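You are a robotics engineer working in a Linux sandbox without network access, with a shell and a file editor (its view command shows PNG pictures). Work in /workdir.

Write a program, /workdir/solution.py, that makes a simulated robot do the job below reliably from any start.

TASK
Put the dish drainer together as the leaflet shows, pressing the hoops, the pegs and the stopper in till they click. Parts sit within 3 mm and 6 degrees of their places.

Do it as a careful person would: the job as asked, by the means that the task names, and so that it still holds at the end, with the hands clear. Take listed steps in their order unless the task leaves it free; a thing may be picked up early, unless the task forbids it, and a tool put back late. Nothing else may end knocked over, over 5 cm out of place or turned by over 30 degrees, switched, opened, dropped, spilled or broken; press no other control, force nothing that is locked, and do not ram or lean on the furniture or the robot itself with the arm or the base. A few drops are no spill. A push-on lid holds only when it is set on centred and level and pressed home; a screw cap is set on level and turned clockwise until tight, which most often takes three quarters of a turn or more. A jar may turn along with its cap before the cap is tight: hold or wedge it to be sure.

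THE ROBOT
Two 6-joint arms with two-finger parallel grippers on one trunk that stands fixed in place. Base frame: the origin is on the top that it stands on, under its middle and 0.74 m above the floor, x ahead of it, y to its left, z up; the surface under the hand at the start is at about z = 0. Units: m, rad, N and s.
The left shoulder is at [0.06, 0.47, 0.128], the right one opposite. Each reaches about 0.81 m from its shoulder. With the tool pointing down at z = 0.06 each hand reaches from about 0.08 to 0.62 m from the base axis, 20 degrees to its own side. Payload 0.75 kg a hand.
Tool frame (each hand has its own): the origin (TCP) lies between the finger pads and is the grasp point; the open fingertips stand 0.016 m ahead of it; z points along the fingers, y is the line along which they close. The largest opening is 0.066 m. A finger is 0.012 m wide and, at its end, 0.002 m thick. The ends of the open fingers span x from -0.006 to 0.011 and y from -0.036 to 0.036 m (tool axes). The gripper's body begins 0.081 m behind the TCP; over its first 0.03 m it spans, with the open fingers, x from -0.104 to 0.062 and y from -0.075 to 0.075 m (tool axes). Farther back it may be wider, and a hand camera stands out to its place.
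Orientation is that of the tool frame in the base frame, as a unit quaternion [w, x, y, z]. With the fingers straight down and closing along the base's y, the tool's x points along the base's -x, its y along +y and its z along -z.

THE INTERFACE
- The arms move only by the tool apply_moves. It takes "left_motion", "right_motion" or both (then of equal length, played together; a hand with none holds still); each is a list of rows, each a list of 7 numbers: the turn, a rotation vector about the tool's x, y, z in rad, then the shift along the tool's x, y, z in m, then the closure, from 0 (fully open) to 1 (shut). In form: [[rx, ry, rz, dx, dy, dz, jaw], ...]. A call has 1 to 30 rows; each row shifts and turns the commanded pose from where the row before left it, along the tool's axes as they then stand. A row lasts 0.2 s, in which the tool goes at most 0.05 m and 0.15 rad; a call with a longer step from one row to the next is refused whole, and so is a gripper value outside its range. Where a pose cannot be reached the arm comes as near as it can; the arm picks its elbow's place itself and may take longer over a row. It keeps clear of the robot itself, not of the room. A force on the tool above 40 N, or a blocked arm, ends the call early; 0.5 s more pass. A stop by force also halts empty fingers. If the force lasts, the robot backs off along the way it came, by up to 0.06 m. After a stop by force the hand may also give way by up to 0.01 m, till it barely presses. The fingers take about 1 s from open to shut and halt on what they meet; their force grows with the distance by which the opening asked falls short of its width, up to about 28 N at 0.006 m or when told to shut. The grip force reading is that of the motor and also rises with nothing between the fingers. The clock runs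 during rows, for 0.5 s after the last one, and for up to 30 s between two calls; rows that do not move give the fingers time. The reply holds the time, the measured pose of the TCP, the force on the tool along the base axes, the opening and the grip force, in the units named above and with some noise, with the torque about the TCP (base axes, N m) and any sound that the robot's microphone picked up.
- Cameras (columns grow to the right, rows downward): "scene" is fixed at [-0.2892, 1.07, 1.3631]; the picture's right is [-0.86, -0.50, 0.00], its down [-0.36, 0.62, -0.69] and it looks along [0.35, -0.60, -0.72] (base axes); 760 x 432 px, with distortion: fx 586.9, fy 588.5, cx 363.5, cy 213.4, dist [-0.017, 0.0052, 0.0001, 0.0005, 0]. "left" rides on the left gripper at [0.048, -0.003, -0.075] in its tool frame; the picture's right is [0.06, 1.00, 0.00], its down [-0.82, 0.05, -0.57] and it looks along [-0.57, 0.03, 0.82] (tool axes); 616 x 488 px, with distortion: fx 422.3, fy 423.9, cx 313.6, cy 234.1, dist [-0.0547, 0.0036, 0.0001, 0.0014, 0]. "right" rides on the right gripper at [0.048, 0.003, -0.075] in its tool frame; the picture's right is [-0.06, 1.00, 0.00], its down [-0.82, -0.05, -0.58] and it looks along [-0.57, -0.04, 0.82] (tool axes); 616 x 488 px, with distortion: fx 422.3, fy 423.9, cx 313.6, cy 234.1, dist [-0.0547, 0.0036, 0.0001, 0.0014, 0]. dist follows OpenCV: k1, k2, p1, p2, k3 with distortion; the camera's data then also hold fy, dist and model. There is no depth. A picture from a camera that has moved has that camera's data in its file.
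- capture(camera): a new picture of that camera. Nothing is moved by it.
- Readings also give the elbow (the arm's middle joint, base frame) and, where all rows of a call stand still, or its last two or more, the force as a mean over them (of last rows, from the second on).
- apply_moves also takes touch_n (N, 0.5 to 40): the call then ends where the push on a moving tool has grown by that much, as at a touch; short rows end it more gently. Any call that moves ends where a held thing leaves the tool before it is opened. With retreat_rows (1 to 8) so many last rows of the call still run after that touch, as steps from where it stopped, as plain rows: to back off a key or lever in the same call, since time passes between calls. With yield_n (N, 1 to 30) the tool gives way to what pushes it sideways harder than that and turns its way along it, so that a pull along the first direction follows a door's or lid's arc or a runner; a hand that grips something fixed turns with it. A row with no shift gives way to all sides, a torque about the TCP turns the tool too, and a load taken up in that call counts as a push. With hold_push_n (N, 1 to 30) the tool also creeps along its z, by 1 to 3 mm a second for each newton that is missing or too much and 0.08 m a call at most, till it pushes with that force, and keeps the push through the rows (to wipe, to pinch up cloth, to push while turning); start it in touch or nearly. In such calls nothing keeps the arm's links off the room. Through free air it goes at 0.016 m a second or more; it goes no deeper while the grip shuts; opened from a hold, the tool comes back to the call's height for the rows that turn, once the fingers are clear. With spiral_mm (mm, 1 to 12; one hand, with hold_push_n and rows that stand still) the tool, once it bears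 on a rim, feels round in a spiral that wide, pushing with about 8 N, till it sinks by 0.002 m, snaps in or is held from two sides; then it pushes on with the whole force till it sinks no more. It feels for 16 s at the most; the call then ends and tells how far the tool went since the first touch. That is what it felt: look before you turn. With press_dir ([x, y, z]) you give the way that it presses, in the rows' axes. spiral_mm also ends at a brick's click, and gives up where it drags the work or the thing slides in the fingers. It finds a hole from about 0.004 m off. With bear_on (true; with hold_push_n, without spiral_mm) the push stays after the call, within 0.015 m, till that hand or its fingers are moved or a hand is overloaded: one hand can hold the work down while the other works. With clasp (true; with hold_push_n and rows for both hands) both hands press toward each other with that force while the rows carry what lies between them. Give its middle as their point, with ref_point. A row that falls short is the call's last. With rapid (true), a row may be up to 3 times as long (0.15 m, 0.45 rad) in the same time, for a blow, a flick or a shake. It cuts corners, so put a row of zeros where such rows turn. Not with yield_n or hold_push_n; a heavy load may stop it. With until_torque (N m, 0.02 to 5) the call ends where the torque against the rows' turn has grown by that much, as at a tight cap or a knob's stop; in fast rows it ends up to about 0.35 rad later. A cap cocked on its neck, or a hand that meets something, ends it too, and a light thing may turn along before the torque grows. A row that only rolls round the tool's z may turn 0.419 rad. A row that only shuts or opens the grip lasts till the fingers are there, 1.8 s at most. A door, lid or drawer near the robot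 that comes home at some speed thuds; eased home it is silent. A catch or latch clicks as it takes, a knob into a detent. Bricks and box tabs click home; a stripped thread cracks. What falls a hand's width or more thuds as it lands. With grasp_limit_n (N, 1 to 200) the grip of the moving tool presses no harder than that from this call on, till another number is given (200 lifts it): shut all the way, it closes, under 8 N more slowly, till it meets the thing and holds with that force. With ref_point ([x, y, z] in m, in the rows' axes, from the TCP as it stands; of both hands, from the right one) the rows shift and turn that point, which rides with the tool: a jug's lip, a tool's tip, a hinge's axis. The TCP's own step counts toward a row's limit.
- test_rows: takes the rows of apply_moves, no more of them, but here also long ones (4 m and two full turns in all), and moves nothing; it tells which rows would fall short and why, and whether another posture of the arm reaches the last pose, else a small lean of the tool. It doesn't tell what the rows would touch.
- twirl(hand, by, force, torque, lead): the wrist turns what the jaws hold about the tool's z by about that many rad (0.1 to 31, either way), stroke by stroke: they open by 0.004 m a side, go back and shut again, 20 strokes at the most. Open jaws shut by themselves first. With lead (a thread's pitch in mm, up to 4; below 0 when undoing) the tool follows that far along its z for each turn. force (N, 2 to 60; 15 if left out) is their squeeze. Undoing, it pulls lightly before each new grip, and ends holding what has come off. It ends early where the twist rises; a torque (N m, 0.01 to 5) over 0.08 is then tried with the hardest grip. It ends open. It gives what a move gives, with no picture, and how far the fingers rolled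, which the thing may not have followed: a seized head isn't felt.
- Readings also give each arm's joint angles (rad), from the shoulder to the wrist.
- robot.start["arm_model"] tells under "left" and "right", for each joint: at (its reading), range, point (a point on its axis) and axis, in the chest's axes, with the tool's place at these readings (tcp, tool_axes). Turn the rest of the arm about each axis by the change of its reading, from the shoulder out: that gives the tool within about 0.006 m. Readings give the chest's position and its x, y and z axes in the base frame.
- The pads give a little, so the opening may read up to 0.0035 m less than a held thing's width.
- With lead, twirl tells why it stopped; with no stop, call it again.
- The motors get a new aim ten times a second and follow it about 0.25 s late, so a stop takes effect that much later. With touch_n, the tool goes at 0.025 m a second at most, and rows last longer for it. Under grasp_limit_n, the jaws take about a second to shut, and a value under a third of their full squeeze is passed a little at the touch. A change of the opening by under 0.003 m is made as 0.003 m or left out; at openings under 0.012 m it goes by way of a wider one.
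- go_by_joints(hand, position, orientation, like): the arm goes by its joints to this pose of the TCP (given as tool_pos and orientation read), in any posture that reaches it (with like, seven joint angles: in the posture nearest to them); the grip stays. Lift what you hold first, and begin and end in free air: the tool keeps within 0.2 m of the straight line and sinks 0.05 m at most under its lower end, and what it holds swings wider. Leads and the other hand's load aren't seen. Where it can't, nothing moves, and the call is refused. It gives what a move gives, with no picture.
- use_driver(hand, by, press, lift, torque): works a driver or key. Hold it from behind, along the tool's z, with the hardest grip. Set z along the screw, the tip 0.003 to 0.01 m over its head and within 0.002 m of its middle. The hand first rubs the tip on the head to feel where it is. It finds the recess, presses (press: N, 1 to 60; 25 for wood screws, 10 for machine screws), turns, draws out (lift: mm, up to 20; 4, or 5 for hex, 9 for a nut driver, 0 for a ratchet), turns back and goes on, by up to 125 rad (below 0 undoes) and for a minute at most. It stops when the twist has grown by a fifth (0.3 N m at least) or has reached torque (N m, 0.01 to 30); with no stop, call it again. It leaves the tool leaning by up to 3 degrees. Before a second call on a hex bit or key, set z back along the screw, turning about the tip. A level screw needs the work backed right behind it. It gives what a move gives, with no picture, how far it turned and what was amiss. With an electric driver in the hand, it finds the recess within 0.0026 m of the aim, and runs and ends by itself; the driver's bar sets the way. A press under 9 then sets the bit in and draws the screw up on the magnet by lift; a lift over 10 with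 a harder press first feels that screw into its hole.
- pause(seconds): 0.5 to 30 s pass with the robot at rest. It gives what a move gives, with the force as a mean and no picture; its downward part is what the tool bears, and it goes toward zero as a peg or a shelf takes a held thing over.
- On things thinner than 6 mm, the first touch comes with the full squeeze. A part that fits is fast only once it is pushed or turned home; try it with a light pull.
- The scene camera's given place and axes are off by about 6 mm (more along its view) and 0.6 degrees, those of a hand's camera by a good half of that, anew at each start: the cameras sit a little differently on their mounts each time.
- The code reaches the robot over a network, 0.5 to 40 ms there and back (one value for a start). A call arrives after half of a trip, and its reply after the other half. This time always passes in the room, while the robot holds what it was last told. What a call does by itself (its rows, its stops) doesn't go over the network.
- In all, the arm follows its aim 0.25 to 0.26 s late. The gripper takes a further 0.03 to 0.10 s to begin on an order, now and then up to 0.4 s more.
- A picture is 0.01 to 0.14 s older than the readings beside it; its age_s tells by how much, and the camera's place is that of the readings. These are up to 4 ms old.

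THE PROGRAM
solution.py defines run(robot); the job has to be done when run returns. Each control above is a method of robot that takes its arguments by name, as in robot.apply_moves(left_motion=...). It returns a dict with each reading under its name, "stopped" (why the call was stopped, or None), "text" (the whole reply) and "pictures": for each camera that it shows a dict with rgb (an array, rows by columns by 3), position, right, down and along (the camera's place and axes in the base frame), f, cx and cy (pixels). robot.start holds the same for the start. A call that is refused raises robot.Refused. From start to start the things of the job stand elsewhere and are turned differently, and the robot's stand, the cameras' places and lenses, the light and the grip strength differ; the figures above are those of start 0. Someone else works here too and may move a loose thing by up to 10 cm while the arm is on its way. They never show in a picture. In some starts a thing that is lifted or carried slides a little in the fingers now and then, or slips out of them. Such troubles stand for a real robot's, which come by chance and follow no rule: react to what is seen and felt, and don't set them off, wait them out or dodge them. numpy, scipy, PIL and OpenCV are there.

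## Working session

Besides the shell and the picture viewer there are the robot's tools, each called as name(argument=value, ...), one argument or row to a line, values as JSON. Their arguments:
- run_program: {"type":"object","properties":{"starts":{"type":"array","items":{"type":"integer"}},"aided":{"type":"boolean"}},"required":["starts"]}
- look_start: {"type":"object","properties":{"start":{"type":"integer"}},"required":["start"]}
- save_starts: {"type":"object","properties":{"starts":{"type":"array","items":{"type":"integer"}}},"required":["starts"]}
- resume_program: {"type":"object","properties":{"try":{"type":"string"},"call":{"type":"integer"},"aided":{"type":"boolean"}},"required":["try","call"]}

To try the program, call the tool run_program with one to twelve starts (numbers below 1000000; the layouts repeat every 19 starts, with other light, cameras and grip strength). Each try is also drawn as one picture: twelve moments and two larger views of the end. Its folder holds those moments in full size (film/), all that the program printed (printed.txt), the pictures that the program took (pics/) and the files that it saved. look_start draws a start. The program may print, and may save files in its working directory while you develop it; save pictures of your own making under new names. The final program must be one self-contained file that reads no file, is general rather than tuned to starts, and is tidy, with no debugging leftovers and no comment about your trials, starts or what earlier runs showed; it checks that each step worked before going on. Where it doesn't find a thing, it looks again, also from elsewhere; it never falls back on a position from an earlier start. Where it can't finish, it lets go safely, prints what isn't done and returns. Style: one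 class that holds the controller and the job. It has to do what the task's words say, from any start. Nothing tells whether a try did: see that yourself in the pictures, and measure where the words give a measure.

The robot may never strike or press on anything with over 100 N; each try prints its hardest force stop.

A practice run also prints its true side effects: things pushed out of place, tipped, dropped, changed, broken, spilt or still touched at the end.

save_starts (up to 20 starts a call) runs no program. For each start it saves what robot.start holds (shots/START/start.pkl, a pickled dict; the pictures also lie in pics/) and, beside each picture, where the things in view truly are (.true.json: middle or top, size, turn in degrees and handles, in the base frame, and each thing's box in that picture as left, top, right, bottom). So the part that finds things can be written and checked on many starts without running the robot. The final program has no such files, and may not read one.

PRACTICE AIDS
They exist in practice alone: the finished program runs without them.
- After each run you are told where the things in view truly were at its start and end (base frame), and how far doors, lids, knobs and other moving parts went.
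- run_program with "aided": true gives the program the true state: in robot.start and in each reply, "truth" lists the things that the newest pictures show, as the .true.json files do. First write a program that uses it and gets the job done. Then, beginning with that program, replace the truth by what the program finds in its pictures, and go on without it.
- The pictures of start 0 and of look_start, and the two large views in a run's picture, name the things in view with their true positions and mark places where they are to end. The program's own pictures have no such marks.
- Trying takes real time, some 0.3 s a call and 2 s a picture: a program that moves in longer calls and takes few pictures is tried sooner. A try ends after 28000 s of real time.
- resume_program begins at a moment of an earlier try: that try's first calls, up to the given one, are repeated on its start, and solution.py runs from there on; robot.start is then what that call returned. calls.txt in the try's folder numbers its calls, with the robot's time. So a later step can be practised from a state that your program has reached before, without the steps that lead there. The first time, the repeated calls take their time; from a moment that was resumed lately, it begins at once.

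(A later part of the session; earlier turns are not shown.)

```bash
cd /workdir && cat src/g_find.py; cat l10.py l11.py
```

```text
    # -------------------------------------------------------------- finding things

    def scan(self, arm, middle, reach, times):
        """Pictures from above, till most of a stretch of the table has shown in a few of them."""
        spots = grid(middle * (1, 1, 0) + mm(0, 0, 50), reach, 0.02)
        views, shown = [], np.zeros(len(spots))
        while len(views) < 3 * times and np.mean(shown >= times) < 0.88:
            need = 0.4 ** shown
            targets = spots[self.random.choice(len(spots), 3000, p=need / need.sum())]
            Q = self.viewpoints(arm, targets, self.surroundings(arm), (0.26, 0.38), (0, 35 * DEG),
                                100, 0.03)
            sees = np.array([in_picture(arm.view, project(moved_view(arm.view, cam), spots), 15)
                             & (length(spots - cam[:3, 3]) < 0.48)
                             for cam in tool_at(arm.root, Q) @ arm.mount])
            best = np.argmax(sees @ need / need.sum() - 0.15 * joint_distance(Q, arm.q))
            self.travel(arm, Q[best])
            views.append(self.look(arm))
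            shown += sees[best]
        return views

    def free_arm_at(self, place):
        """The empty hand that is best placed to look at a place; the other makes way."""
        arm = self.left if place[1] > 0 else self.right
        arm = arm.other if arm.held else arm
        self.park(arm.other)
        self.open_up(arm)
        return arm

    def add_part(self, kind, M):
        part = Record(kind=kind, pose=M, seat=None, in_hand=None, width=0.0, setting=0.0,
                      questioned=False)
        self.parts.append(part)
        self.note("found", kind.name, M[:3, 3] / MM, M[:3, 2])
        return part

    def doubt(self, part):
        """Takes a part off the known ones; its place is kept clear till it is found again."""
        self.parts.remove(part)
        self.doubts.append(part)

    def claim(self, part):
        """Gives a part to the free seat that it already stands in, if there is one."""
        body = part.kind.balls[:, :3]
        for seat in self.seats:
            if seat.kind is part.kind and not seat.part and (not seat.host or seat.host.part):
                seated = at(self.seat_pose(seat) @ part.kind.turns, body)
                if length(seated - at(part.pose, body)).max(1).min() < (6 if seat.clicks else 3) * MM:
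                    seat.part, part.seat = part, seat
                    seat.home, seat.presses_left = not seat.clicks, FIRM_PRESSES

    def lacking(self, kind):
        """How many parts of a kind are not known to be anywhere."""
        return [seat.kind for seat in self.seats].count(kind) - [part.kind for part in self.parts].count(kind)

    def loose(self, kind):
        return [part for part in self.parts if part.kind is kind and part.seat is None]

    def find_board(self, name, views):
        """Finds the tray or the rack, the way round that leaves most parts in their stands."""
        found = search(views, FORMS[name], about(2, np.arange(0, 180, 5) * DEG),
                       grid(MIDDLES[name], 0.13, 0.008), 8, FLAT, most=140)
        self.note("board", name, found.hits, found.share)
        if found.hits > 80 and found.share > 0.5:
            ways = found.pose @ pose(about(2, np.array([0, np.pi])))
            self.fixtures[name] = FORMS[name], max(ways, key=lambda M: len(self.standing(views, name, M)))

    def follow_fixture(self, name, views):
        """Takes note if the views show that the base, the tray or the rack has moved."""
        (form, M), around = self.fixtures[name], self.surroundings(without=[name])
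        found = fit(views, form, M, FLAT, around)
        self.note("fixture", name, found.shown, round(found.share, 2), gap(found.pose, M) * UNITS)
        if found.shown > 200 and found.share < 0.5:
            other = search(views, form, about(2, yaw_of(M) + np.arange(-60, 61, 4) * DEG),
                           grid(M[:3, 3], 0.14, 0.008), 8, FLAT, around, tries=8, most=140)
            found = other if other.merit > 1.5 * found.merit else found
        if found.hits > 200 and found.share > 0.36 and differ(found.pose, M, 2.5 * MM, 0.7 * DEG):
            moved = upright(*found.pose[:2, 3], M[2, 3], yaw_of(found.pose))
            self.note("MOVED", name, gap(moved, M) * UNITS)
            self.fixtures[name] = form, moved
            for part in self.parts:
                if name == "base" and part.seat:
                    part.pose = moved @ inv(M) @ part.pose

    def standing(self, views, name, M):
        """The parts that the views show in their stands on a board at pose M."""
        fits = [(kind, fit(views, kind.form, M @ stand, stiffness(2 * MM, 2 * DEG),
                           gather([(FORMS[name], M)]), (4, 3, 2, 2))) for kind, stand in STANDS[name]]
        return [(kind, found.pose) for kind, found in fits
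                if believable(views, kind, found, gather([]), 40, 0.7, 0.25)]

    def add_standing(self, views):
        for name in sorted(STANDS.keys() & self.fixtures.keys()):
            for kind, M in self.standing(views, name, self.fixtures[name][1]):
                new = all(length(part.pose[:2, 3] - M[:2, 3]) > 0.015 for part in self.parts)
                if new and self.lacking(kind):
                    self.add_part(kind, M)

    def add_seated(self, views):
        """Finds lacking parts that stand in seats which were thought to be free."""
        for seat in self.seats:
            if self.lacking(seat.kind) and not seat.part and (not seat.host or seat.host.part):
                found = fit(views, seat.kind.form, self.seat_pose(seat), stiffness(2 * MM, 2 * DEG),
                            self.surroundings(without=self.doubts), (4, 3, 2, 2))
                if found.hits > 60 and found.share > 0.75:
                    self.claim(self.add_part(seat.kind, found.pose))

    def hunt_for(self, kind, views, middle, reach, share, seeds=np.zeros((0, 4, 4))):
        """The pose of a part that is not yet known and lies anyhow within reach, or None."""
        known = [*solid_hulls(gather((part.kind.form, part.pose) for part in self.parts)),
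                 at(self.fixtures["leaflet"][1], LEAFLET.edges[:, :3])]
        views = [covered(view, known, 2) for view in views]
        around = self.surroundings(without=self.doubts)
        poses = rough_poses(views, kind, middle, reach, around, self.random, int(2e4 + 3e6 * reach ** 2))
        found = hunt(views, kind, np.concatenate([seeds, poses]), around, self.random)
        found = either_end(views, kind, found, around)
        self.note("hunt", kind.name, found.hits, round(found.share, 2), found.pose[:3, 3] / MM)
        return found.pose if believable(views, kind, found, around, 60, share) else None

    def find_parts(self, views, middle, reach):
        """Looks in the views for the parts that are lacking, and again from nearer by at those
        that are not in their stands."""
        self.add_standing(views)
        self.add_seated(views)
        likely = []
        for kind in KINDS:
            seeds = [part.pose for part in self.doubts if part.kind is kind]
            while self.lacking(kind):
                M = self.hunt_for(kind, views, middle, reach, 0.55, np.reshape(seeds, (-1, 4, 4)))
                if M is None:
                    break
                likely.append(self.add_part(kind, M))
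        for part in likely:
            place = part.pose[:3, 3]
            near = self.observe(self.free_arm_at(place), part, 3, slant=(5 * DEG, 55 * DEG))
            self.doubt(part)
            M = self.hunt_for(part.kind, near + views, place, 0.03,
                              0.62 if part.kind in HOOPS else 0.7, part.pose[None])
            if M is not None:
                self.claim(self.add_part(part.kind, M))
        self.doubts = [each for each in self.doubts if self.lacking(each.kind) and all(
            length(part.pose[:3, 3] - each.pose[:3, 3]) > 0.02 for part in self.parts)]

    def find_leaflet(self, views):
        """Finds the leaflet, which leans behind the base."""
        behind = np.array([base_corners(self.base)[:, 0].max() + 0.07, self.base[1, 3], 0])
        for arm in (None, self.right, self.left):
            if arm:
                views = views + self.scan(arm, behind, (0.04, 0.24, 0), 2)
            found = search(views, LEAFLET, about(2, np.arange(-10, 11, 2) * DEG),
                           grid(behind, (0.07, 0.12, 0), 0.006), 6, FLAT, tries=8, most=120)
            self.note("leaflet", found.hits, found.share, found.pose[:3, 3])
            if found.hits > 70 and found.share > 0.75:
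                break
        self.fixtures["leaflet"] = LEAFLET, found.pose

    def survey(self, views):
        """Finds the leaflet, the tray, the rack and the parts."""
        self.find_leaflet(views)
        for arm, name in ((self.left, "rack"), (self.right, "tray")):
            views = []
            for _ in range(3):
                if name not in self.fixtures:
                    views += self.scan(arm, MIDDLES[name], (0.2, 0.16, 0), 3)
                    self.find_board(name, views)
            self.add_standing(views)
            self.park(arm)
        del self.fixtures["unseen"]
        self.find_parts(views, MIDDLES["tray"], 0.23)

    def take_stock(self, place):
        """Looks over the table round a place and brings what is known of it up to date."""
        place = np.clip(place, *WORK_AREA)
        self.fixtures["unseen"] = shape(box(mm(-150, -150, 0), mm(150, 150, 110))), shift(place)
        try:
            arm = self.free_arm_at(place)
            views = self.scan(arm, place, 0.14, 4)
        finally:
            del self.fixtures["unseen"]
        for name in sorted(FORMS.keys() & self.fixtures.keys()):
            self.follow_fixture(name, views)
        for view in views:
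            self.anchor_on_base(arm, view)
        for part in list(self.parts):
            if part is not arm.other.held and length(part.pose[:2, 3] - place[:2]) < 0.22:
                self.review(part, self.locate(part, views, arm))
        self.find_parts(views, place, 0.18)

    def review(self, part, found):
        """Acts on a new fit of a part that is not held: a seated one that seems amiss has to be
        checked again, and a loose one that does not show has to be looked for."""
        if found.shown < 50:
            return
        if part.seat:
            if found.share < 0.5 or differ(found.pose, part.pose, 3 * MM, 4 * DEG):
                part.seat.done = False
        elif found.share < 0.66:
            self.doubt(part)
        elif found.hits > 80:
            part.pose = found.pose

    def seek(self, kind):
        """Looks all over the table, if need be, till no part of this kind is lacking."""
        first = MIDDLES["rack" if kind in HOOPS else "tray"]
        for place in sorted([*MIDDLES.values(), *CORNERS], key=lambda place: length(place - first)):
            if self.lacking(kind) and kind not in self.not_found:
                self.take_stock(place)
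        if self.lacking(kind):
            self.not_found.add(kind)

    def anchor(self, view, form, M, around, prior, least):
        """Places a view's camera by what it shows of a thing that is known to be at pose M,
        and notes if it plainly is not there."""
        found = fit([view], form, M, prior, around, (5, 3, 2, 2))
        self.note("anchor", found.hits, round(found.share, 2), gap(found.pose, M) * UNITS)
        view.astray = found.shown > 2 * least and found.share < 0.42
        if found.hits > least and found.share > 0.52:
            view.cam = M @ inv(found.pose) @ view.cam

    def anchor_on_base(self, arm, view):
        self.anchor(view, BASE, self.base, self.surroundings(arm, ["base"]),
                    stiffness(1.5 * MM, 0.4 * DEG), 60)
        return view

    def observe(self, arm, part, count, keep_off=None, slant=(25 * DEG, 78 * DEG)):
        """Anchored views from the places that tell most about where a part's feet are."""
        around, views = self.surroundings(arm, [part]), []
        feet = at(part.pose, part.kind.feet)
        levers = np.array([np.c_[np.eye(3), np.cross(foot - part.pose[:3, 3], np.eye(3))]
                           for foot in feet]) * np.array([1, 1, 0.5])[:, None]
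        known, floor = stiffness(3 * MM, 3 * DEG), np.linalg.inv(stiffness(0.2 * MM, 0.1 * DEG))
        obstacles = self.surroundings(arm)
        if keep_off is not None:
            obstacles.balls = np.vstack([obstacles.balls, keep_off])
        target = (feet.mean(0) + part.pose[:3, 3]) / 2
        Q = self.viewpoints(arm, target, obstacles, (0.15, 0.3), slant, 70, 0.018)
        tells = []
        for cam in tool_at(arm.root, Q) @ arm.mount:
            view = moved_view(arm.view, cam)
            J = expect(view, part.kind.form, samples(view, part.kind.form, part.pose, around),
                       part.pose)[2]
            tells.append(np.linalg.inv(np.linalg.inv(J.T @ J + 1e-3 * known) + floor))
        tried = np.zeros(len(Q))
        for _ in range(min(count + 3, len(Q))):
            spread = np.einsum("fij,njk,fik->n", levers, np.linalg.inv(known + tells), levers)
            best = np.argmin(np.log(spread) + 0.8 * joint_distance(Q, arm.q) + tried)
            tried[best] = np.inf
            try:
                self.travel(arm, Q[best], insist=False)
            except Setback:
                if arm.stopped:
                    raise
                continue
            views.append(self.anchor_on_base(arm, self.look(arm)))
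            known = known + tells[best]
            if len(views) == count:
                break
        if not views:
            raise Setback(f"the {arm.hand} camera cannot get to the {part.kind.name}")
        if all(view.astray for view in views):
            raise Setback("the base is not where it was", self.base[:3, 3])
        return views

    def locate(self, part, views, arm, spread=(3 * MM, 3 * DEG)):
        """Fits a part to the views of an arm, from where it is thought to be."""
        around = self.surroundings(arm, [part])
        found = fit(views, part.kind.form, part.pose, stiffness(*spread), around, (10, 7, 5, 3, 2, 2))
        self.note("refit", part.kind.name, found.hits, round(found.share, 2), gap(found.pose, part.pose) * UNITS)
        return found if part.seat else either_end(views, part.kind, found, around)

    def accept(self, part, found):
        """Takes a fit for the part's pose if it is good enough, and tells whether it was."""
        if found.hits < 8 or found.share < 0.55:
            return False
        part.pose = found.pose
        for arm in self.arms:
            if arm.held is part:
                part.in_hand = inv(arm.tool) @ part.pose
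        return True
from off import *
from mock import MockRobot
K={k.name:k for k in KINDS}
def replay(run,n,skip=()):
    N=[l for l in open(f'runs/{run}/notes.txt')]; prev=max(int(l.split()[0]) for l in N if int(l.split()[0])<n and 'anchor' not in l)
    L=load(f'runs/{run}',lambda d:prev<d['n']<=n); V=L['V']
    job=Job(MockRobot(1)); del job.fixtures['unseen']
    for k,f in {'base':BASE,'tray':TRAY,'rack':RACK,'leaflet':LEAFLET}.items(): job.fixtures[k]=f,L['fixtures'][k]
    for v in V: v.cam=v.anchored
    for i,(nm,M) in enumerate(V[-1].parts):
        if i-len(V[-1].parts) not in skip: job.claim(job.add_part(K[nm],M))
    job.note=lambda *w: print(n,len(V),*w,flush=True)
    return job,V
if __name__=='__main__':
    job,V=replay('013_start35',91)
    p=[p for p in job.parts if p.kind is HOLDER and p.pose[0,3]>.5][0]; job.doubt(p)
    print(p.pose[:3,2],job.hunt_for(HOLDER,V,p.pose[:3,3],.03,.7,p.pose[None])[:3,2])
    for n in (663,673,743,752,971):
        job,V=replay('013_start35',n); t=time.time(); M=job.hunt_for(HOLDER,V,mm(190,-190,0),.18,.55); print(None if M is None else M[:3,2],'%.0fs'%(time.time()-t))
from l10 import *
FACE=np.array([(27*s,y,z,s,0,0) for s in(1,-1) for y in(-22,0,22) for z in(-32,0,32)]+[(x,36*s,z,0,s,0) for s in(1,-1) for x in(-14,14) for z in(-32,0,32)]+[(x,y,-47,0,0,-1) for x in(-14,14) for y in(-20,20)],float)
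def faces(views,M):
    y=n=0
    for v in views:
        P=at(M,FACE[:,:3]*MM); k=np.sum(unit(v.cam[:3,3]-P)*(FACE[:,3:]@M[:3,:3].T),1)>0.2
        k&=in_picture(v,project(v,P)); y+=(coloured([v],WHITE,P[k])*1.5).sum(); n+=k.sum()
    return y/max(n,1)
def body(views,M): return coloured(views,WHITE,at(M,(HOLDER.patch+HOLDER.patch.mean(0))/2)).mean()
if __name__=='__main__':
  for r in sorted(glob.glob('runs/013*')):
    H=[int(l.split()[0]) for l in open(r+'/notes.txt') if 'found holder' in l][:4]
    L=load(r,lambda d:H[0]-14<d['n']<=H[-1]); out=[]
    for v in L['V']: v.cam=v.anchored
    far=[v for v in L['V'] if v.n<=H[0]]
    for (n,M),a,b in zip([p for p in [v for v in L['V'] if v.n>H[1]][0].parts if p[0]=='holder'],H[1:3],H[2:4]):
        near=[v for v in L['V'] if a<v.n<=b]
        out.append('far %.2f %.2f near %.2f %.2f'%(faces(far,M),body(far,M),faces(near,M),body(near,M)))
    print(r[9:],out)
  for n in (663,673,683,699,711,729,743,752,766):
    job,V=replay('013_start35',n); job.note=lambda *w:None
    mid=np.mean([v.cam[:3,3]-v.cam[:3,2]*(v.cam[2,3]-.05)/v.cam[2,2] for v in V],0)
    around=job.surroundings(); f=hunt(V,HOLDER,rough_poses(V,HOLDER,mid,.18,around,job.random,60000),around,job.random)
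    print(n,f.hits,round(f.share,2),f.pose[:3,3]/MM,'%.2f %.2f'%(faces(V,f.pose),body(V,f.pose)))
```

```bash
cd /workdir && cat src/h_hands.py
```

```text
    # -------------------------------------------------------------- choosing grips

    def holding_costs(self, arm, part, held, openings, rise):
        """For rows of tool poses at a part, what it costs the arm to come to each, to be there
        and to `rise` from there."""
        around = self.surroundings(without=[part])
        Q = solve_joints(arm.root, np.array([held, held @ shift(-0.02 * EZ), shift(rise * EZ) @ held,
                                             held @ shift(-STAND_OFF * EZ)]))
        room = np.where(np.abs(Q - Q[0]).max((0, 3)) < 0.9, joint_room(Q).min(0), -1)
        costs = np.where(room > 0.02, 0.6 * np.exp(-np.abs(room) / 0.12), np.inf)
        costs += 0.05 * np.abs(Q[0, ..., 3])
        gaps = np.full(costs.shape, 1.0)
        for postures in Q:
            t, g = np.nonzero(np.isfinite(costs) & (gaps > 0.5 * MM))
            if len(t):
                gaps[t, g] = np.minimum(gaps[t, g], self.clearance(arm, postures[t, g], around,
                                                                   openings[g]))
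        tightness = 0.6 * np.exp(-np.abs(gaps) / (5 * MM)) + 2 * np.exp(-np.abs(gaps) / MM)
        return np.where(gaps > 0.5 * MM, costs + tightness, np.inf)

    def seat_pose(self, seat):
        return (seat.host.part.pose if seat.host else self.base) @ seat.place

    def setting_costs(self, arm, part, seat, tools, openings):
        held = (self.seat_pose(seat) @ part.kind.turns)[:, None] @ tools
        costs = self.holding_costs(arm, part, held, openings, seat.depth + HOVER)
        return costs + 0.5 * (np.arccos(-tools[:, 2, 2].clip(-1, 1)) / (45 * DEG)) ** 2

    def prospects(self, part, seat):
        """For each hand and grip, what it costs to get the part seated from there."""
        kind, own = part.kind, part.kind.grips
        costs = direct = {arm.hand: own.setting + self.setting_costs(
            arm, part, seat, own.tools, own.openings).min(0) for arm in self.arms}
        if all(np.isinf(each.min()) for each in direct.values()):
            raise DeadEnd(f"no hand can get at the seat of the {kind.name}")
        passing = np.array([passing_costs(kind, *grip).min(0) for grip in zip(own.tools, own.widths)])
        for _ in range(2):
            costs = {arm.hand: np.minimum(direct[arm.hand], (passing + costs[arm.other.hand]).min(1))
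                     for arm in self.arms}
        return costs

    def best_pick(self, options, prospects=None):
        """The cheapest way to take up a part, out of pairs of a part and a set of grips, as
        arguments for `pick`, or None."""
        least, choice = np.inf, None
        for (part, grips), arm in itertools.product(options, self.arms):
            held = (part.pose @ grips.turns)[:, None] @ grips.tools
            costs = self.holding_costs(arm, part, held, grips.openings, LIFT) + grips.costs
            costs += prospects[arm.hand] if prospects else 0
            costs += self.random.uniform(0, 0.3 * self.misses, costs.shape)
            if costs.min(initial=np.inf) < least:
                least = costs.min()
                choice = arm, part, grips, *np.unravel_index(costs.argmin(), costs.shape)
        if choice: self.note("pick", choice[1].kind.name, choice[0].hand, round(least, 2), self.tell(choice[2], choice[4]), "askew" if choice[2].askew else "" if prospects else "pinch")
        return choice

    def makeshift_pick(self, parts):
        """The cheapest way to take up one of these parts, which no proper grip can reach."""
        choice = self.best_pick(
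            (part, makeshifts(part, self.surroundings(without=[part]), self.random, skew))
            for part in parts for skew in (0, 25 * DEG))
        if choice is None:
            raise DeadEnd(f"no hand can get at the {parts[0].kind.name}")
        return choice

    def meeting(self, giver, tool, opening, n=800):
        """A posture in which the giver offers its part to the other hand's grip `tool`."""
        part, taker = giver.held, giver.other
        own = inv(part.in_hand)
        across = unit(own[:3, 2] - tool[:3, 2]) * np.sign(-giver.root[1, 3])
        up = -unit(own[:3, 2] + tool[:3, 2] + 1e-3 * np.cross(across, (0.6, 0.64, 0.48)))
        R = (rot(self.random.normal(0, 0.3, (n, 3))) @ about(1, self.random.normal(-0.3, 0.8, n))
             @ np.array([np.cross(across, up), across, up]))
        M = pose(R, self.random.uniform((0.2, -0.1, 0.18), (0.4, 0.1, 0.32), (n, 3)))
        back = shift(np.outer((0, -STAND_OFF), EZ))[:, None]
        give, take = solve_joints(giver.root, M @ own @ back), solve_joints(taker.root, M @ tool @ back)
        room = np.minimum(joint_room(give), joint_room(take)).min(0)
        costs = np.exp(-room / 0.2) + joint_distance(give[0], giver.q) + 2 * M[:, 2, 3]
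        costs += 0.1 * (np.abs(give[0, :, 3]) + np.abs(take[0, :, 3]))
        around = self.surroundings(without=[part])
        for i in np.argsort(np.where(room > 0.05, costs, np.inf))[:min(40, np.sum(room > 0.05))]:
            links = [ball_gaps(link_balls(a.root, A[0, i]), self.balls_of(b, B[0, i], opening)).min()
                     for a, A, b, B in ((giver, give, taker, take), (taker, take, giver, give))]
            if min(*links, *self.clearance(giver, give[:, i], around, load=self.load_of(giver)),
                   *self.clearance(taker, take[:, i], around, OPEN)) > 0.018:
                return give[0, i]
        return None

    # -------------------------------------------------------------- taking and passing parts

    def missed(self, part, how):
        """The setback for a part that was not met; unless it is held, it has to be found anew."""
        self.misses += 1
        if part in (self.left.held, self.right.held):
            return Setback(f"the {part.kind.name} {how}")
        self.doubt(part)
        return Setback(f"the {part.kind.name} {how}", part.pose[:3, 3])

    def widest(self, arm, Q, openings, room):
        """The first of these openings that leaves the fingers room in all of these postures."""
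        gaps = np.array([self.clearance(arm, Q, self.surroundings(arm), each).min() for each in openings])
        return openings[np.argmax(gaps >= min(room, gaps.max() - 0.3 * MM))]

    def confirm(self, arm, part):
        """Looks at a part from close by. If it is not where it was, a look round comes first."""
        found = self.locate(part, [self.look(arm)], arm, (2 * MM, 2 * DEG))
        if differ(found.pose, part.pose, 4 * MM, 8 * DEG) or not self.accept(part, found):
            part.questioned = not part.questioned
            if part.questioned:
                raise Setback(f"the {part.kind.name} is not where it was",
                              None if arm.other.held is part else part.pose[:3, 3])

    def take(self, arm, part, grips, grip):
        """Comes to a part, looks at it once more and closes the fingers on it."""
        giver = arm.other if arm.other.held is part else None
        tool, width, opening = grips.tools[grip], grips.widths[grip], grips.openings[grip]
        approach = tool @ shift(np.outer((-STAND_OFF, -0.03, -0.012, 0), EZ))
        Q = solve_joints(arm.root, part.pose @ approach)
        self.set_jaws(arm, self.widest(arm, Q[:1], np.linspace(OPEN, opening, 4), 8 * MM))
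        self.travel(arm, Q[0], insist=giver is None)
        self.confirm(arm, part)
        opening = self.widest(arm, Q[1:], np.minimum(opening + mm(12, 8, 4, 0), OPEN), 4.5 * MM)
        self.set_jaws(arm, opening)
        goal = part.pose @ tool
        pushes = []
        for M, pace in zip(part.pose @ approach[1:], (0.01, 0.006, 0.004)):
            self.line(arm, M, pace)
            pushes.append(-goal[:3, 2] @ self.reply[arm.hand + "_wrist_force"])
            short = gap(M, arm.tool)[:3] @ goal[:3, 2]
            self.note("near", pushes[-1], short / MM)
            if pushes[-1] > 24 or pushes[-1] > pushes[0] + 10 and short > 2.5 * MM:
                self.draw_back(arm, opening)
                raise self.missed(part, "could not be reached")
        self.trim(arm, goal, mm(0, 0, 8)[None], goal[:3, :3].T / (1.2 * MM),
                  4 if pushes[-1] < pushes[0] + 10 else 0)
        self.note("at grip", opening / MM, gap(arm.tool, goal) * UNITS)
        self.set_jaws(arm, 0)
        self.note("shut", arm.opening / MM, width / MM, self.reply[arm.hand + "_finger_force"], gap(arm.tool, goal) * UNITS)
        if not max(0 if grips.askew else width - 6 * MM, EMPTY) < arm.opening < width + 3 * MM:
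            self.draw_back(arm, max(opening, arm.opening + JAW_ROOM))
            raise self.missed(part, "is not in the fingers")
        arm.held, part.in_hand = part, inv(arm.tool) @ part.pose
        part.width, part.setting, part.questioned = width, grips.setting[grip], False
        if giver:
            self.draw_back(giver, giver.opening + JAW_ROOM)

    def draw_back(self, arm, opening):
        """Opens the fingers and draws them back along their line."""
        arm.held = None
        self.set_jaws(arm, opening + 2 * MM)
        self.line(arm, arm.tool @ shift(-STAND_OFF * EZ), 0.008, all_the_way=False)

    def pick(self, arm, part, grips, turn, grip):
        """Takes a part up. One that is taken askew turns in the fingers, and is only laid down
        in the open."""
        self.park(arm.other)
        self.regain_aim(arm)
        part.pose = part.pose @ grips.turns[turn]
        self.take(arm, part, grips, grip)
        self.lift(arm, LIFT)
        if grips.askew:
            self.put_down(arm)
            raise Setback(f"the {part.kind.name} had to be moved into the open")
        return arm

    def put_down(self, arm):
        """Lays the held part down where there is room, lets go, and sees how it has come to lie."""
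        part, spots = arm.held, self.random.uniform(*WORK_AREA * (1, 0.93, 1), (4000, 3))
        self.park(arm.other)
        poses = resting(part.kind, spots, self.surroundings(without=[part]), self.random)
        room = solid_gaps(self.surroundings(without=[part, "table", "tray", "rack"]),
                          placed(poses, part.kind.skin), 0.07).min(1)
        poses, room = poses[room > 0.01], room[room > 0.01]
        tools = poses @ inv(part.in_hand)
        costs = self.holding_costs(arm, part, tools[:, None], np.array([min(part.width + JAW_ROOM, OPEN)]), LIFT)
        costs = costs[:, 0] + 30 * (poses[:, 2, 3] - room) + 2 * length(poses[:, :3, 3] - arm.tool[:3, 3])
        if np.isinf(costs.min(initial=np.inf)):
            raise Setback(f"there is no room to put the {part.kind.name} down")
        self.travel(arm, solve_joints(arm.root, shift(0.025 * EZ) @ tools[costs.argmin()]))
        self.line(arm, tools[costs.argmin()], 0.004)
        self.doubt(part)
        self.draw_back(arm, part.width + JAW_ROOM)
        self.take_stock(part.pose[:3, 3])

    def offer(self, giver, costs):
        """Holds the part out for the cheapest of these turns and grips of the other hand, and
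        gives that grip. If none will do, the part is laid down to be taken anew."""
        part, kind = giver.held, giver.held.kind
        for index in np.argsort(costs, axis=None)[:30]:
            turn, grip = np.unravel_index(index, costs.shape)
            if np.isinf(costs[turn, grip]):
                break
            posture = self.meeting(giver, kind.turns[turn] @ kind.grips.tools[grip],
                                   kind.grips.openings[grip])
            if posture is not None:
                self.note("pass", giver.other.hand, round(costs[turn, grip], 2), self.tell(kind.grips, grip))
                part.in_hand = part.in_hand @ kind.turns[turn]
                self.travel(giver, posture)
                return grip
        self.put_down(giver)
        raise Setback(f"the {kind.name} cannot be passed on")

    def measure_held(self, arm, count, keep_off=None, host=None):
        """Has the other hand's camera measure how the part sits in the fingers, against the
        `host` that is to take it, if any. Tells whether it sits about as was thought."""
        part, expected = arm.held, arm.held.pose
        self.open_up(arm.other)
        views = self.observe(arm.other, part, count, keep_off)
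        if host:
            self.accept(host, self.locate(host, views, arm.other, (1.5 * MM, 0.7 * DEG)))
            for view in views:
                self.anchor(view, host.kind.form, host.pose, self.surroundings(arm.other, [host]),
                            stiffness(0.5 * MM, 0.1 * DEG), 25)
        found, pads = self.locate(part, views, arm.other), turn_onto(EZ, arm.tool[:3, 1])
        turns = rot(np.outer(np.arange(-48, 49, 6) * DEG, pads[:, 2])) @ part.pose[:3, :3]
        places = part.pose[:3, 3] + grid(np.zeros(3), 0.042, 0.002) @ pads.T
        slid = search(views, part.kind.form, turns, places, 3, stiffness(3 * MM, 3 * DEG),
                      self.surroundings(arm.other, [part]))
        if slid.merit > 1.15 * found.merit: self.note("  slid", slid.hits, round(slid.share, 2), gap(slid.pose, part.pose) * UNITS)
        if not self.accept(part, slid if slid.merit > 1.15 * found.merit else found):
            raise Setback(f"the {part.kind.name} does not show in the fingers")
        return not differ(part.pose, expected, 6 * MM, 10 * DEG)

    def bring(self, arm, seat, prospects):
        """Brings the held part over its seat, by way of the other hand if that is better."""
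        part, kind = arm.held, arm.held.kind
        for _ in range(6):
            tool = inv(part.in_hand)
            setting = part.setting + self.setting_costs(
                arm, part, seat, tool[None], np.array([min(part.width + JAW_ROOM, OPEN)]))[:, 0]
            passing = passing_costs(kind, tool, part.width) + prospects[arm.other.hand]
            if np.isfinite(setting.min()) and setting.min() <= passing.min():
                part.in_hand = part.in_hand @ inv(kind.turns[setting.argmin()])
                self.travel(arm, solve_joints(arm.root, self.tool_over(arm, seat, seat.depth + HOVER)))
                return arm
            grip = self.offer(arm, passing)
            if self.measure_held(arm, 2):
                arm = arm.other
                self.take(arm, part, kind.grips, grip)
        raise Setback(f"no grip on the {kind.name} reaches its seat")

    def tool_over(self, arm, seat, height):
        """The tool's pose that has the held part `height` over its seat."""
        return self.seat_pose(seat) @ shift(height * EZ) @ inv(arm.held.in_hand)
```

```bash
cd /workdir && cat src/i_seat.py src/z_dev.py; cat build.py dev/rec.py dev/whole.py
```

```text
    # -------------------------------------------------------------- seating parts

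    def push_of(self, arm):
        return self.reply[arm.hand + "_wrist_force"][2]

    def height_over(self, seat, part):
        """How high the part's feet are over their places."""
        return at(inv(self.seat_pose(seat)) @ part.pose, part.kind.feet.mean(0))[2] - part.kind.feet[0, 2]

    def line_up(self, arm, M, points, within):
        """Hovers so that the shoulder alone will lower the points to where pose M has them."""
        swing = jacobian(arm.root, arm.q, at(M, points.mean(0)))[:3, 1]
        swing /= swing[2]
        hover = shift(5 * MM * swing) @ M
        self.line(arm, hover, 0.003)
        shear = np.eye(3) - np.outer(swing - EZ, EZ)
        self.trim(arm, hover, points, shear / np.array([[within], [within], [3 * MM]]), 12)

    def dip(self, arm, point, level):
        """Lowers a point of the tool by the shoulder alone, and tells whether it got down to
        `level` without meeting anything."""
        spot = at(arm.tool, point)
        start, lever = arm.q[1], -jacobian(arm.root, arm.q, spot)[2, 1]
        for beyond in mm(-4, 0, 3, 6, 9):
            turn = max(start + (spot[2] - level + beyond) / lever - arm.q[1], 1 * MM / lever)
            q = arm.q + turn * SHOULDER_LIFT
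            self.follow(arm, np.linspace(arm.q, q, 4)[2:] if beyond < 0 else [q], 0)
            self.note("dip", (at(arm.tool, point)[2] - level) / MM, self.push_of(arm), self.tell_feet(arm))
            if at(arm.tool, point)[2] < level:
                return True
            if self.push_of(arm) > TOUCH + 3:
                break
        return False

    def press(self, arm, seat, point, most, lowest):
        """Presses a point of the tool down, harder and harder till a click or up to the force
        `most`, while the other joints hold their angles. Tells whether that force was reached."""
        start, lags = arm.q, self.lags(arm, arm.q)
        give = -COMPLIANCE * jacobian(arm.root, start, at(arm.tool, point))[2]
        rest = start - arm.offsets - np.where(SHOULDER_LIFT, lags[0], lags.mean(0))
        for step in range(1, 26):
            rest -= 0.5 * (arm.q - start) * (1 - SHOULDER_LIFT)
            aim = rest + give * np.where(SHOULDER_LIFT, 2.2 * step, max(self.push_of(arm) - 2, 0))
            clicked = seat.home
            try:
                self.send(arm, [aim, aim])
            except Setback:
                firm, arm.stopped = True, False
                break
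            force = self.reply[arm.hand + "_wrist_force"]
            self.note("press", (at(arm.tool, point)[2] - lowest) / MM, np.array(force), (arm.q - start) * 1e3, arm.opening / MM, self.tell_feet(arm))
            firm = force[2] > most or length(force) > 35
            if clicked or firm or seat.home and force[2] > 24 or at(arm.tool, point)[2] < lowest:
                break
        self.relax(arm)
        return firm

    def lower_into(self, arm, seat):
        """Lets the held part down into its seat, and tells whether it got to the bottom."""
        part, self.pressed, seat.home, seat.presses_left = arm.held, seat, False, FIRM_PRESSES
        feet = at(part.in_hand, part.kind.feet)
        foot, bottom = feet.mean(0), at(self.seat_pose(seat), part.kind.feet.mean(0))[2]
        self.line_up(arm, self.tool_over(arm, seat, seat.depth), feet, seat.play)
        if not self.dip(arm, foot, bottom + seat.depth - 3.5 * MM):
            return False
        for height in np.arange(self.height_over(seat, part) - 8 * MM, -7 * MM, -8 * MM):
            self.line(arm, self.tool_over(arm, seat, max(height, 1 * MM)), 0.003, learning=0.2)
            self.note("sink", self.push_of(arm), self.tell_feet(arm))
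            if self.push_of(arm) > TOUCH + 3:
                break
        if self.height_over(seat, part) > 9 * MM:
            return False
        self.press(arm, seat, foot, 21 if seat.clicks else TOUCH, bottom - 1.5 * MM)
        if not seat.clicks:
            seat.home = self.height_over(seat, part) < 2.5 * MM
        return seat.home or seat.clicks and self.height_over(seat, part) < 5 * MM

    def insert(self, arm, seat):
        """Measures the held part over its seat, puts it in and lets go."""
        part = arm.held
        for attempt in range(5):
            M = self.tool_over(arm, seat, 0)
            ways = solve_joints(arm.root, np.array([M, M @ shift(-STAND_OFF * EZ)]))
            if not self.measure_held(arm, 3, self.balls_of(arm, ways).reshape(-1, 4),
                                     seat.host and seat.host.part):
                raise Setback(f"the {part.kind.name} has shifted in the fingers")
            if self.lower_into(arm, seat):
                seat.part, part.seat = part, seat
                part.pose = self.seat_pose(seat) @ shift(np.clip(self.height_over(seat, part), 0, 1) * EZ)
                return self.draw_back(arm, part.width + JAW_ROOM)
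            self.note("blocked", attempt)
            self.lift(arm, seat.depth + HOVER - self.height_over(seat, part))
        raise Setback(f"the {part.kind.name} does not go into its seat", part.pose[:3, 3])

    def press_home(self, seat):
        """Presses on a part with the tips of the shut fingers till it clicks. One that stays
        silent under several firm presses was home already."""
        part, self.pressed = seat.part, seat
        for top in at(part.pose, np.tile(part.kind.tops, (3, 1)))[:4]:
            tools = shift(top) @ FINGERTIPS
            tilts = np.arccos(-tools[:, 2, 2].clip(-1, 1))
            costs = np.array([self.holding_costs(arm, part, tools[None], 0 * tilts, HOVER)[0]
                              + 0.5 * joint_distance(solve_joints(arm.root, tools), arm.q)
                              for arm in self.arms]) + (tilts / (35 * DEG)) ** 2
            if np.isinf(costs.min()):
                continue
            side, best = np.unravel_index(costs.argmin(), costs.shape)
            arm, M = self.arms[side], tools[best]
            tip = at(inv(M), top)
            self.note("fingertips", arm.hand, tilts[best] / DEG, top)
            self.set_jaws(arm, 0)
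            self.travel(arm, solve_joints(arm.root, shift(0.016 * EZ) @ M))
            self.line_up(arm, M, tip[None], 1 * MM)
            seat.presses_left -= self.press(arm, seat, tip, 32, top[2] - 7 * MM)
            self.lift(arm, 0.03)
            if seat.home or seat.presses_left <= 0:
                seat.home = True
                return
        raise Setback(f"the {part.kind.name} does not click")

    def sits(self, seat, arm, views):
        """Whether the views show the seat's part in its place, or None if they do not show it."""
        part = seat.part
        if seat.host:
            self.accept(seat.host.part, self.locate(seat.host.part, views, arm, (1 * MM, 0.5 * DEG)))
        part.pose = self.seat_pose(seat)
        if not self.accept(part, self.locate(part, views, arm, (1.5 * MM, 2 * DEG))):
            return None
        self.note("check", gap(part.pose, self.seat_pose(seat)) * UNITS)
        return not differ(part.pose, self.seat_pose(seat), (2.7 if seat.home else 6) * MM, 5 * DEG)

    def check(self, seat, watcher):
        """Makes sure by eye that a part sits in its place; a click will do where it does not
        show. One that no press will bring there counts as loose again."""
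        part = seat.part
        verdict = watcher and self.sits(seat, watcher, [self.anchor_on_base(watcher, self.look(watcher))])
        if not verdict:
            arm = self.free_arm_at(part.pose[:3, 3])
            verdict = self.sits(seat, arm, self.observe(arm, part, 3))
        if seat.clicks and seat.home and (verdict or verdict is None):
            part.pose = self.seat_pose(seat)
        elif not verdict:
            near = verdict is not None and not differ(part.pose, self.seat_pose(seat), 8 * MM, 6 * DEG)
            seat.home = False
            if not (near and seat.clicks and seat.presses_left > 0):
                seat.part = part.seat = None
                if near:
                    raise Setback(f"the {part.kind.name} has to be set in anew")
                raise self.missed(part, "does not sit in its place")

    # -------------------------------------------------------------- the job as a whole

    def fetch(self, seat):
        """Brings a part over the seat, the one that lies in its way if there is one, and gives
        the arm that holds it."""
        for arm in self.arms:
            if arm.held:
                return self.bring(arm, seat, self.prospects(arm.held, seat))
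        free = self.loose(seat.kind)
        if not free:
            raise DeadEnd(f"no {seat.kind.name} is to be seen")
        place = self.seat_pose(seat)[:3, 3]
        nearest = min(free, key=lambda part: length(part.pose[:3, 3] - place))
        way_in = placed(self.seat_pose(seat) @ shift(np.outer((0, HOVER + seat.depth), EZ)), seat.kind.balls)
        if solid_gaps(gather([(seat.kind.form, nearest.pose)]), way_in).min() < 0:
            free = [nearest]
        prospects = self.prospects(nearest, seat)
        choice = self.best_pick([(part, part.kind.grips) for part in free], prospects)
        return self.bring(self.pick(*choice or self.makeshift_pick(free)), seat, prospects)

    def fill(self, seat):
        """Gets a part into the seat and home, and makes sure of it."""
        for arm in self.arms:
            if arm.held and (arm.held.kind is not seat.kind or seat.part or seat.setbacks % 5 == 4):
                self.put_down(arm)
        self.seek(seat.kind)
        watcher = None
        if not seat.part:
            arm = self.fetch(seat)
            self.insert(arm, seat)
            watcher = arm.other
        self.check(seat, watcher)
        if not seat.home:
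            self.press_home(seat)
            self.check(seat, watcher)
        if not seat.home:
            raise Setback(f"the {seat.kind.name} is not right down")
        seat.done, self.pressed, self.misses = True, None, 0

    def recover(self):
        """Gets the arms and what is known of the table in order after a setback."""
        for arm in self.arms:
            if arm.stopped:
                self.relax(arm)
            if arm.held and arm.opening < EMPTY:
                self.note("lost", arm.held.kind.name, arm.held.pose[:3, 3])
                self.unsure = arm.held.pose[:3, 3]
                self.parts.remove(arm.held)
                self.draw_back(arm, JAW_ROOM)
            elif arm.stopped:
                self.knocks += 1
                self.lift(arm, 0.03)
            if arm.stopped or arm.aim is None:
                self.regain_aim(arm)
                arm.stopped = False
        place, self.unsure = self.unsure, None
        if place is not None and "unseen" not in self.fixtures:
            self.take_stock(place)

    def attempt(self, work, tries=3):
        """Does a piece of work, again after a setback, and tells whether it got done."""
        for _ in range(tries):
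            try:
                self.recover()
                work()
                return True
            except Setback as setback:
                self.note("SETBACK", setback)
                self.setbacks += 1
                self.unsure = self.unsure if setback.place is None else setback.place
        return False

    def next_seat(self):
        """The first seat in the leaflet's order that can be worked on, or that takes the part
        which is in hand."""
        held = [arm.held.kind for arm in self.arms if arm.held]
        return min((seat for seat in self.seats if not seat.done and not seat.blocked
                    and seat.setbacks < 12 and (not seat.host or seat.host.done)),
                   key=lambda seat: bool(seat.part) or seat.kind not in held, default=None)

    def work_on(self):
        """Fills the next seat; one that is out of reach waits till another has been filled."""
        seat, self.pressed = self.next_seat(), None
        if not seat:
            return
        self.now = seat
        self.note("=====", seat.kind.name, self.seats.index(seat))
        try:
            self.fill(seat)
        except DeadEnd as setback:
            self.note("DEAD END", setback)
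            seat.blocked = True
        except Setback:
            seat.setbacks += 1
            raise
        else:
            self.unblock()

    def unblock(self):
        for seat in self.seats:
            seat.blocked = False

    def assemble(self):
        """Works through the seats, and tells whether it is safe to go on."""
        self.not_found.clear()
        self.unblock()
        while self.knocks < MOST_KNOCKS and self.setbacks < MOST_SETBACKS:
            if not self.next_seat():
                return True
            self.attempt(self.work_on, tries=1)
        return False

    def leave(self):
        for arm in self.arms:
            if arm.held:
                self.put_down(arm)
        for arm in self.arms:
            self.park(arm)

    def run(self):
        if self.attempt(lambda: self.survey(self.calibrate())) and self.assemble():
            self.attempt(lambda: self.take_stock(self.base[:3, 3]))
            self.assemble()
        self.attempt(self.leave)
        undone = [seat.kind.name for seat in self.seats if not seat.done]
        print("Not in place: " + ", ".join(undone) if undone else "The drainer is put together.")
    def tell(self, kind, grip):
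        T = kind.tools[grip]
        return "w%.0f at %s tilt %.0f" % (kind.widths[grip] / MM, T[:3, 3] / MM, np.arccos(-T[2, 2]) / DEG)

    def tell_feet(self, arm):
        if not arm.held or not getattr(self, "now", None):
            return ""
        foot = shift(arm.held.kind.feet.mean(0))
        return gap(inv(self.seat_pose(self.now)) @ arm.held.pose @ foot, foot) * UNITS

    def note(self, *what):
        pass
import sys,glob
def lib(): return ''.join(open(f).read() for f in sorted(glob.glob('/workdir/src/*.py')))
if __name__=='__main__':
    s=lib()
    for f in sys.argv[1:]: s+='\n'+open(f).read()
    open('/workdir/solution.py','w').write(s)

import pickle, time, traceback
np.set_printoptions(precision=2, suppress=True, linewidth=200)
class Rec:
    def __init__(s, robot):
        s.robot=robot; s.start=robot.start; s.Refused=robot.Refused; s.log=[]; s.n=0
    def __getattr__(s, name):
        def call(**kw):
            r=getattr(s.robot,name)(**kw); s.n+=1
            d={k:v for k,v in r.items() if k not in('pictures','text')}
            if name=='capture': d['pictures']={c:{k:v for k,v in p.items() if k!='rgb'} for c,p in r['pictures'].items()}
            s.log.append((name,None,d)); return r
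        return call
def extra(r): return [l for l in r['text'].split('\n') if l and not l.startswith(('t:','left','right','chest'))]
class Dev(Job):
    def __init__(s, robot):
        s.views=[]; s.live=[]; s.tag=''; s.moves=[]; s.t0=time.time(); super().__init__(robot)
    def look(s, arm):
        v=super().look(arm); s.views.append(dict(n=s.robot.n,hand=arm.hand,cam=v.cam,mount=arm.mount,opening=arm.opening,tag=s.tag,tools=[a.tool for a in s.arms],openings=[a.opening for a in s.arms],base=s.fixtures.get('base',(0,None))[1],parts=[(p.kind.name,p.pose) for p in s.parts],held=[a.held and (a.held.kind.name,a.held.pose) for a in s.arms],qs=[a.q for a in s.arms],anchored=v.cam)); v.entry=s.views[-1]; return v
    def anchor(s,view,*a):
        r=super().anchor(view,*a); view.entry['anchored']=view.cam; return r
    def send(s, arm, aims, **o):
        q0=arm.q
        try: super().send(arm,aims,**o)
        finally:
            s.moves.append((s.robot.n,arm.hand,q0-arm.offsets,arm.q-arm.offsets,arm.aim,np.array(aims),s.tag))
            x=[l for l in extra(s.reply) if not l.startswith('stops so')]
            if x: s.note('   #',x)
    def note(s,*w):
        if w[0]=='calibrate':
            x=w[3]; k=3+18*(w[1]=='right')
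            if w[2]>=9: s.note("cal",w[1],w[2],'off',x[k:k+6]/DEG,'mount',x[k+6:k+9]/MM,x[k+9:k+12]/DEG,'root',x[k+12:k+15]/MM,'base',x[:2]/MM,round(x[2]/DEG,2),'rms %.2f'%w[4][36:].std(),'%.0fs'%(time.time()-s.t0))
        else:
            print(s.robot.n,'%.0fs'%(time.time()-s.t0),*w,file=open('notes.txt','a'))
            if w[0] in('SETBACK','DEAD END','lost','MOVED'): print(s.robot.n,str(w[1])[:60])
    def dump(s):
        print('MB',__import__('resource').getrusage(0).ru_maxrss//1024,'cpu',int(time.process_time()),'calls',s.robot.n)
        pickle.dump(dict(start=s.robot.start,log=s.robot.log,views=s.views,fixtures={k:m for k,(f,m) in s.fixtures.items()},moves=s.moves,base=s.fixtures.get('base',(0,None))[1],cal={a.hand:(a.offsets,a.mount,a.given_mount,a.root) for a in s.arms}),open('log.pkl','wb'))
def run(robot):
    job=Dev(Rec(robot))
    try: exp(job)
    except Exception: traceback.print_exc(file=__import__('sys').stdout)
    finally: job.dump()
def exp(job): job.run()
```

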